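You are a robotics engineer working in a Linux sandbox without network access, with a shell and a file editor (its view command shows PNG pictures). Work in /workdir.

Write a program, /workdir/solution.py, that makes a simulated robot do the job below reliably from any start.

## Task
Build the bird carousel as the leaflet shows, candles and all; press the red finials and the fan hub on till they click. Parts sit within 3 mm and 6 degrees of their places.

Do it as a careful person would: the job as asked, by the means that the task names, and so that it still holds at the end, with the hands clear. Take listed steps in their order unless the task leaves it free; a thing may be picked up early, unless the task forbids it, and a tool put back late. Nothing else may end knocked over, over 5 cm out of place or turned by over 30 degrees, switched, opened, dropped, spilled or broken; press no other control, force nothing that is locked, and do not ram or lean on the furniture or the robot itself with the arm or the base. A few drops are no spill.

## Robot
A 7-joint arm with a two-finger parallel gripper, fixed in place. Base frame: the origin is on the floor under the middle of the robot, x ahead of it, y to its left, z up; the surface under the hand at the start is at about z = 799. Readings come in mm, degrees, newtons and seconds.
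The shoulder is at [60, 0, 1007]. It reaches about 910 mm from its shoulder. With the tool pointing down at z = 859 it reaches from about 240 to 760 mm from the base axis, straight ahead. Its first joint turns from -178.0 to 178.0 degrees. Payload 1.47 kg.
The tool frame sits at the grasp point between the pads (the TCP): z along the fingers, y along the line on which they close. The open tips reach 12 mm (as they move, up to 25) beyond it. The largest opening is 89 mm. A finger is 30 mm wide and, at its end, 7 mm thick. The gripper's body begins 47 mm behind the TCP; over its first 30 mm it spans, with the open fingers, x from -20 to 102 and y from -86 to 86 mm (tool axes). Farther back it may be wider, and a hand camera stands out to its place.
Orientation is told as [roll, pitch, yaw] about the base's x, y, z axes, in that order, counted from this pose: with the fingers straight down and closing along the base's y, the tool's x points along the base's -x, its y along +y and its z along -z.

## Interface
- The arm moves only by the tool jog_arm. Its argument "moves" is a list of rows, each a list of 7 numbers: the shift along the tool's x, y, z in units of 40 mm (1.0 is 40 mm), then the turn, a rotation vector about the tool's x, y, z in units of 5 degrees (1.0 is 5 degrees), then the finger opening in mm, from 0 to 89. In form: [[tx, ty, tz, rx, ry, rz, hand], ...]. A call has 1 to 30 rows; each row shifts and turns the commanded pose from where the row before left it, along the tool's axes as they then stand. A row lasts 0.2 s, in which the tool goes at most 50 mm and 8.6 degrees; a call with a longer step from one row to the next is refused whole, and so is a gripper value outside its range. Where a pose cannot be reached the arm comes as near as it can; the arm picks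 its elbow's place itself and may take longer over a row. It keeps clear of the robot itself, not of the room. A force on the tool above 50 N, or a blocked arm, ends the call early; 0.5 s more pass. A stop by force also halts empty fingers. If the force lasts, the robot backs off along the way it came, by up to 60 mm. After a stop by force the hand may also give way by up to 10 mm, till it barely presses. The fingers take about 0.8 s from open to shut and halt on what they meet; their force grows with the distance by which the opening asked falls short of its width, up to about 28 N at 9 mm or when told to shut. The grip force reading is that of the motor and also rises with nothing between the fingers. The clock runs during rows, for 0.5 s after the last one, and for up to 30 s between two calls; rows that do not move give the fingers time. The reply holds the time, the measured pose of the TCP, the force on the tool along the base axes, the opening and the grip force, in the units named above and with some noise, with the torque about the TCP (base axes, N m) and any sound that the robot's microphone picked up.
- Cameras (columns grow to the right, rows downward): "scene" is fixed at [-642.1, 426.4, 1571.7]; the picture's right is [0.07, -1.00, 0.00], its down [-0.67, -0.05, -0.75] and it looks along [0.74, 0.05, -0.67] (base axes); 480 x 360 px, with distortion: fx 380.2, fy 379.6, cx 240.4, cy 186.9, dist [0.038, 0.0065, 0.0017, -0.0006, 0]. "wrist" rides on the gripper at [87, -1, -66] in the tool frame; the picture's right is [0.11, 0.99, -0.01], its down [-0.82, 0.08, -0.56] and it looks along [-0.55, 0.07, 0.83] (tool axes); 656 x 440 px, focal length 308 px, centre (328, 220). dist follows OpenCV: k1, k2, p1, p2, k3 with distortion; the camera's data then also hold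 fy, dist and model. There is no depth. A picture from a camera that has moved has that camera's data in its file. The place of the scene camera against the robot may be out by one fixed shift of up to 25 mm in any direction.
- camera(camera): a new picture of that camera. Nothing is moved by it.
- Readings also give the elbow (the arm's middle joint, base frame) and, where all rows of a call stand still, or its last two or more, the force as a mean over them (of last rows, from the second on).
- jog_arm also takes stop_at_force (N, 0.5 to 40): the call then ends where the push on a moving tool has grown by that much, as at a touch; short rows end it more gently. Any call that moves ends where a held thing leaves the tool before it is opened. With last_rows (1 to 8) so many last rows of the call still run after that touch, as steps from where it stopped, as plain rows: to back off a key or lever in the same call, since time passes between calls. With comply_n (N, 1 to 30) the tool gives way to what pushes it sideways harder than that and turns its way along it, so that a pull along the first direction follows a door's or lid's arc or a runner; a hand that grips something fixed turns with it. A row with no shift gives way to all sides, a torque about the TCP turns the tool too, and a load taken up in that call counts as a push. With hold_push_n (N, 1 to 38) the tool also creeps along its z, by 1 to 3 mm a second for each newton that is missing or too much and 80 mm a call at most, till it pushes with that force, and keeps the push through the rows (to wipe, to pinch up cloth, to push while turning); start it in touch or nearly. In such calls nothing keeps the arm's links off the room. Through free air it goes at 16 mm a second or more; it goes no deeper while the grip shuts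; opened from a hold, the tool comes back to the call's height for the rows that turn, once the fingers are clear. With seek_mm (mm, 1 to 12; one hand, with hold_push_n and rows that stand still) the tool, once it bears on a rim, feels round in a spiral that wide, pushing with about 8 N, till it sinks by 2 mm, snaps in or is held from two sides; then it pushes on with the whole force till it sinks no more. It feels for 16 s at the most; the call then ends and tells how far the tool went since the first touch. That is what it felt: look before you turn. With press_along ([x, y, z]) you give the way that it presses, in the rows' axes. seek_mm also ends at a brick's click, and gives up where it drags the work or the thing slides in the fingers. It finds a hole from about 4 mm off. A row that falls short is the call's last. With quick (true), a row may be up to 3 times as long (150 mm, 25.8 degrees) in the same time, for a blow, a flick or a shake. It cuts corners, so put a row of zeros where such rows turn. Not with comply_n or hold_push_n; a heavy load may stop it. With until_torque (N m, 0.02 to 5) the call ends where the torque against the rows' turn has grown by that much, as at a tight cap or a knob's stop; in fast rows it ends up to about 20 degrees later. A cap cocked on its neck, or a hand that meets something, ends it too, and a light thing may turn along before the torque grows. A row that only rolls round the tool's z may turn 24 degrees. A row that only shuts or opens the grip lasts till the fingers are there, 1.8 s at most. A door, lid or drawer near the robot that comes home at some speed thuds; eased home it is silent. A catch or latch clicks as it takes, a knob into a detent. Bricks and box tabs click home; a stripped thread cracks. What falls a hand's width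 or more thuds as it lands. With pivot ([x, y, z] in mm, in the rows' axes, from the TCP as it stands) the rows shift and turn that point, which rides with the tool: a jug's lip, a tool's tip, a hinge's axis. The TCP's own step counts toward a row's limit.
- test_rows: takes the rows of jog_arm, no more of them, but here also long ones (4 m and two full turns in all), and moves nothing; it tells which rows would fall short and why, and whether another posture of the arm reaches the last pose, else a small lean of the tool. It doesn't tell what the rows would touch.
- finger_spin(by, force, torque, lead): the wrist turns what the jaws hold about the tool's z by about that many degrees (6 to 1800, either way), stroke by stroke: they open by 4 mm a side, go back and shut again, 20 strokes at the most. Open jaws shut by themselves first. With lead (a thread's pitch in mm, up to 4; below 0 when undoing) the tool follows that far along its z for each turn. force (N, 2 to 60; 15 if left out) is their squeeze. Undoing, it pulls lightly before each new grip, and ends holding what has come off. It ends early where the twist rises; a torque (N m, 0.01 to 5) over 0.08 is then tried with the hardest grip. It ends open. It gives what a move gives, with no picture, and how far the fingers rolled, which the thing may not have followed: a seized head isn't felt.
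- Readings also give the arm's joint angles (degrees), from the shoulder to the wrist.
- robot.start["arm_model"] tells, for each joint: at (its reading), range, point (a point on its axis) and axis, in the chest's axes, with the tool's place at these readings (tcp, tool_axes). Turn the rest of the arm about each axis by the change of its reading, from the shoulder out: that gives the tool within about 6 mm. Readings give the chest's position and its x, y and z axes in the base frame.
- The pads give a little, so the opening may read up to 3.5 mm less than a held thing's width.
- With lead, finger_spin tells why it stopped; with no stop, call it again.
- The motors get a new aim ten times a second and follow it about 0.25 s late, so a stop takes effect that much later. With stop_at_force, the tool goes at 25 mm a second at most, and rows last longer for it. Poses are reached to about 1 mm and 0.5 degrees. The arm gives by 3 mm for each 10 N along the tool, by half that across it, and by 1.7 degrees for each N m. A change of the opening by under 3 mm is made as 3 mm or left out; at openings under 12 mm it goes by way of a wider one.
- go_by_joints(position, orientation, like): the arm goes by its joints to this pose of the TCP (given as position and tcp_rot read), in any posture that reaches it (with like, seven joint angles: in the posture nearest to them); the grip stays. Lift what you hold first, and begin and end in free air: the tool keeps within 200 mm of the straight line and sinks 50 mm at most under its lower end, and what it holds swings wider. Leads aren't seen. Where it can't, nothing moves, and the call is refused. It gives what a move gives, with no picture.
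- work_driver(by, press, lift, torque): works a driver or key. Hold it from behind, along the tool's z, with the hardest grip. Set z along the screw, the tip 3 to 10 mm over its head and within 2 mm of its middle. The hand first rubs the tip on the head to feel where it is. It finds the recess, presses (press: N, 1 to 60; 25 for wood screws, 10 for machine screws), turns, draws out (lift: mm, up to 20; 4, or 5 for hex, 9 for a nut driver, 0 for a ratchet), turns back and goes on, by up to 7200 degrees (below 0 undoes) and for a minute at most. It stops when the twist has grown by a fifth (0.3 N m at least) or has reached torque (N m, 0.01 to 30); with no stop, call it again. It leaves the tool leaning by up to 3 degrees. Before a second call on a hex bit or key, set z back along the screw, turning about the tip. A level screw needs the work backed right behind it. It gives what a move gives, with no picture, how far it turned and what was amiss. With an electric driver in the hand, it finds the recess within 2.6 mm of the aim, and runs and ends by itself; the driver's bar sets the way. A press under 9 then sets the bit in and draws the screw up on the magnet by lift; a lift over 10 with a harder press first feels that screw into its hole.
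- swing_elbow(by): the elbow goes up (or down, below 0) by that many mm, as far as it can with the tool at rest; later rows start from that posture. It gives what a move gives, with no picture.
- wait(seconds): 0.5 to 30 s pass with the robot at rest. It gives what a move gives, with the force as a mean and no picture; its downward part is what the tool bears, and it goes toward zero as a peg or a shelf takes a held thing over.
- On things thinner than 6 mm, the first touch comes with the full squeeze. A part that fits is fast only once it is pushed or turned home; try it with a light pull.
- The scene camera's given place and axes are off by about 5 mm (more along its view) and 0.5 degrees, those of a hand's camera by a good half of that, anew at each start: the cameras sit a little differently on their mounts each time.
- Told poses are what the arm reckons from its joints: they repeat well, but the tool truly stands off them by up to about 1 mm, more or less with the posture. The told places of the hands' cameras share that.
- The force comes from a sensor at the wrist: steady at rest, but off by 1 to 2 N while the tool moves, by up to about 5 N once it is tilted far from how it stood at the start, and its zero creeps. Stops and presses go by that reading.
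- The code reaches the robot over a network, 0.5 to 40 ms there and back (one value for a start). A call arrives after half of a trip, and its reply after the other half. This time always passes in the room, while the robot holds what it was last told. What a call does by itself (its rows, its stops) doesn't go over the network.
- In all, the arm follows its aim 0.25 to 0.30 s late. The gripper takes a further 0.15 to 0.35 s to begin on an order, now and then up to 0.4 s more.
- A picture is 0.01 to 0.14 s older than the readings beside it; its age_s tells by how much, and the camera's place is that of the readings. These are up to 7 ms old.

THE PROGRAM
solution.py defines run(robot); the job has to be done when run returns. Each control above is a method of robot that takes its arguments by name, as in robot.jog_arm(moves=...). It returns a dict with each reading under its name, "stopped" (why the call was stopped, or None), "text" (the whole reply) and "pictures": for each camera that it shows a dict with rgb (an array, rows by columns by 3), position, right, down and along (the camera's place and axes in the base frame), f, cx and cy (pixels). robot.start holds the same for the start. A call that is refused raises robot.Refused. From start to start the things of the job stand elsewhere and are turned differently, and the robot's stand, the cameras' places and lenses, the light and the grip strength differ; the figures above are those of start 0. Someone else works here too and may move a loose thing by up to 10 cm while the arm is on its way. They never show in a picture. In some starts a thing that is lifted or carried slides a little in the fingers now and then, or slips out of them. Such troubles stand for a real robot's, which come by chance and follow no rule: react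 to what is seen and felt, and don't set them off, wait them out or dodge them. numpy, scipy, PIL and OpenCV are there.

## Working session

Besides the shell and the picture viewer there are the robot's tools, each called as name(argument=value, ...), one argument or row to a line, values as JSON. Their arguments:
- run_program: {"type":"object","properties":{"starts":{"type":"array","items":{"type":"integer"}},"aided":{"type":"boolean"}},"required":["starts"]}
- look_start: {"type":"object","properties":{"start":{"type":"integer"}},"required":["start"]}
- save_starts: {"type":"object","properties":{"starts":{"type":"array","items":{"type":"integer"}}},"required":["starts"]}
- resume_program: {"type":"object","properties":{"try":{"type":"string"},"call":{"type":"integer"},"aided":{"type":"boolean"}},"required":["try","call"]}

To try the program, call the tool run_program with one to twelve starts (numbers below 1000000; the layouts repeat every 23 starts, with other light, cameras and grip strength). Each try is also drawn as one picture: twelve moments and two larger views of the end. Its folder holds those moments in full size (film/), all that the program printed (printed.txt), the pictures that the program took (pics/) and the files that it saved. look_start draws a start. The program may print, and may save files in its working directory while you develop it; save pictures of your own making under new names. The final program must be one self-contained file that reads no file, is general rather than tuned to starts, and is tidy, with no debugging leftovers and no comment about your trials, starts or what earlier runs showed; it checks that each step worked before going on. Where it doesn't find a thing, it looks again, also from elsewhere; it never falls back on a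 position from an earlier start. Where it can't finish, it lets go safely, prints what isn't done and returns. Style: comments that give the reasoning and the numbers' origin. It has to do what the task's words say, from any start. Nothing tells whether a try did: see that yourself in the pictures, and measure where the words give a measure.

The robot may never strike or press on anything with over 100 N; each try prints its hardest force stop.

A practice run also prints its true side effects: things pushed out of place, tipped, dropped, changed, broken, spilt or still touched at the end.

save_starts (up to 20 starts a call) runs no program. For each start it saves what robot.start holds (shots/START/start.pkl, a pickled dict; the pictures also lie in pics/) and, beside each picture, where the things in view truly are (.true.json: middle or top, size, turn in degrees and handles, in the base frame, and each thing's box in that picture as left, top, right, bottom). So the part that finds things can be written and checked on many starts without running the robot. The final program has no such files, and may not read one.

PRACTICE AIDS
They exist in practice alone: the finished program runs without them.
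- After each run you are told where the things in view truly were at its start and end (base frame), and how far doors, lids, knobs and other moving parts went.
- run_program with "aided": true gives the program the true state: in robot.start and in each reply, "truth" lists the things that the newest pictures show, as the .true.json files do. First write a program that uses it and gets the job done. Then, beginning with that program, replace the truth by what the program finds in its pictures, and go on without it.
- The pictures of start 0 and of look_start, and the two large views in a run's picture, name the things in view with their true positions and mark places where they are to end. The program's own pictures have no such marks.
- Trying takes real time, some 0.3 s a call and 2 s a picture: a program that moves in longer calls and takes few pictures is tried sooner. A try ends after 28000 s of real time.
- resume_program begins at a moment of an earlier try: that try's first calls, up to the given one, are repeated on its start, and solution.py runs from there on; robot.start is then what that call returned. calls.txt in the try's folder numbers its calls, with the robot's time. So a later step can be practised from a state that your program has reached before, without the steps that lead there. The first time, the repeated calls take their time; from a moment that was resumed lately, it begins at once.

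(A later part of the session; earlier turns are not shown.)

View /workdir/tmp/m.png

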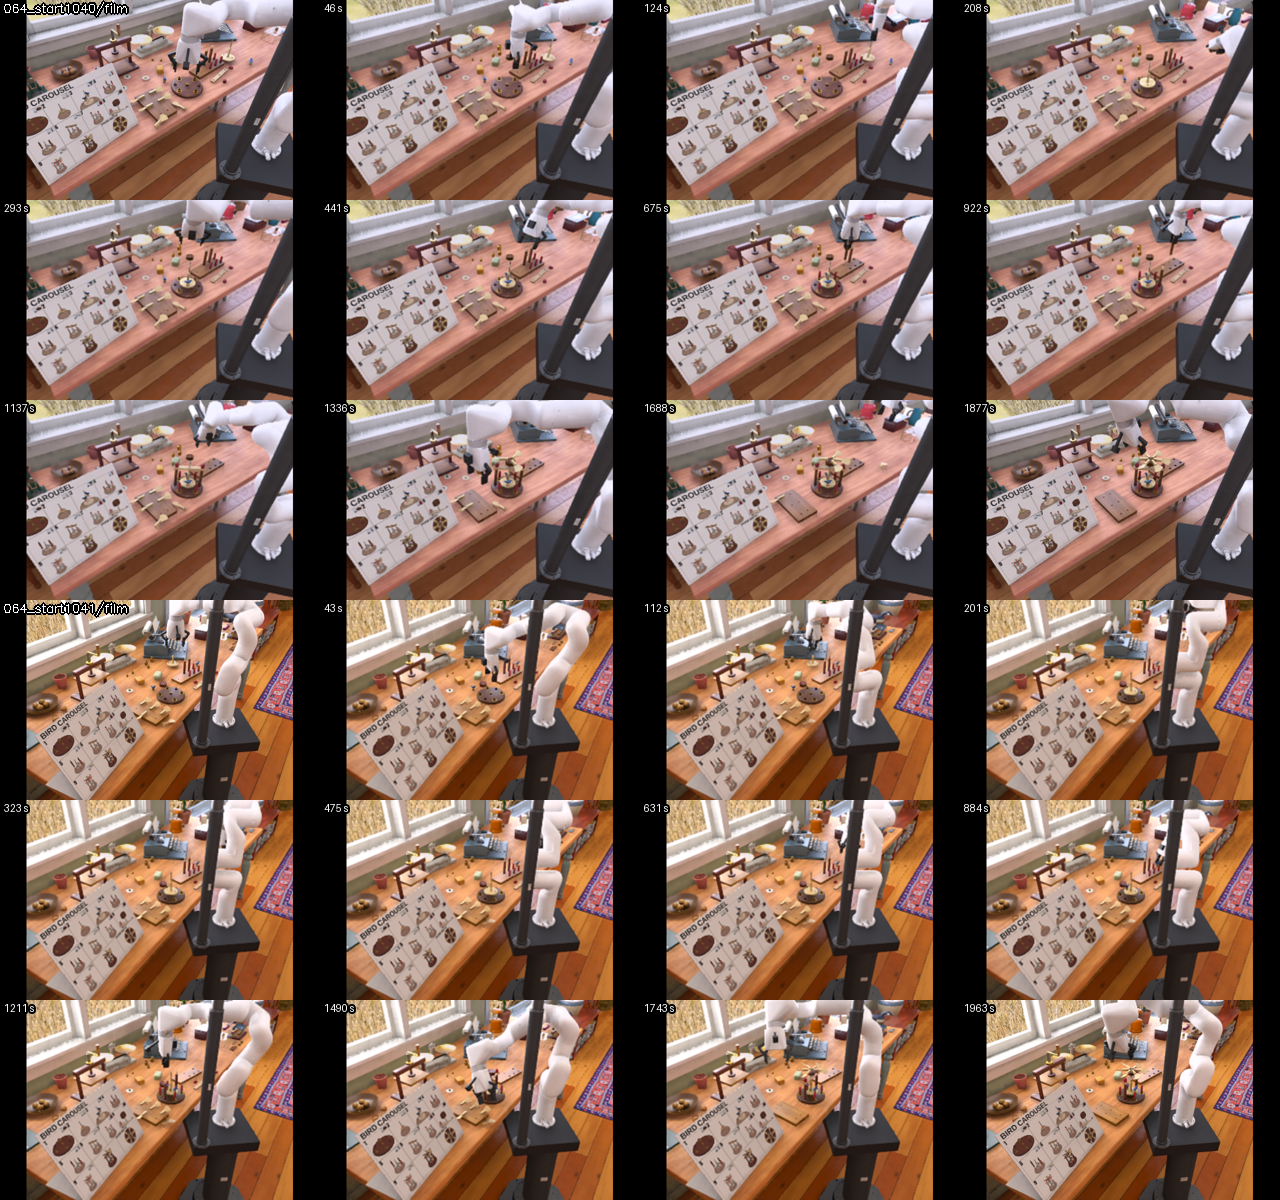

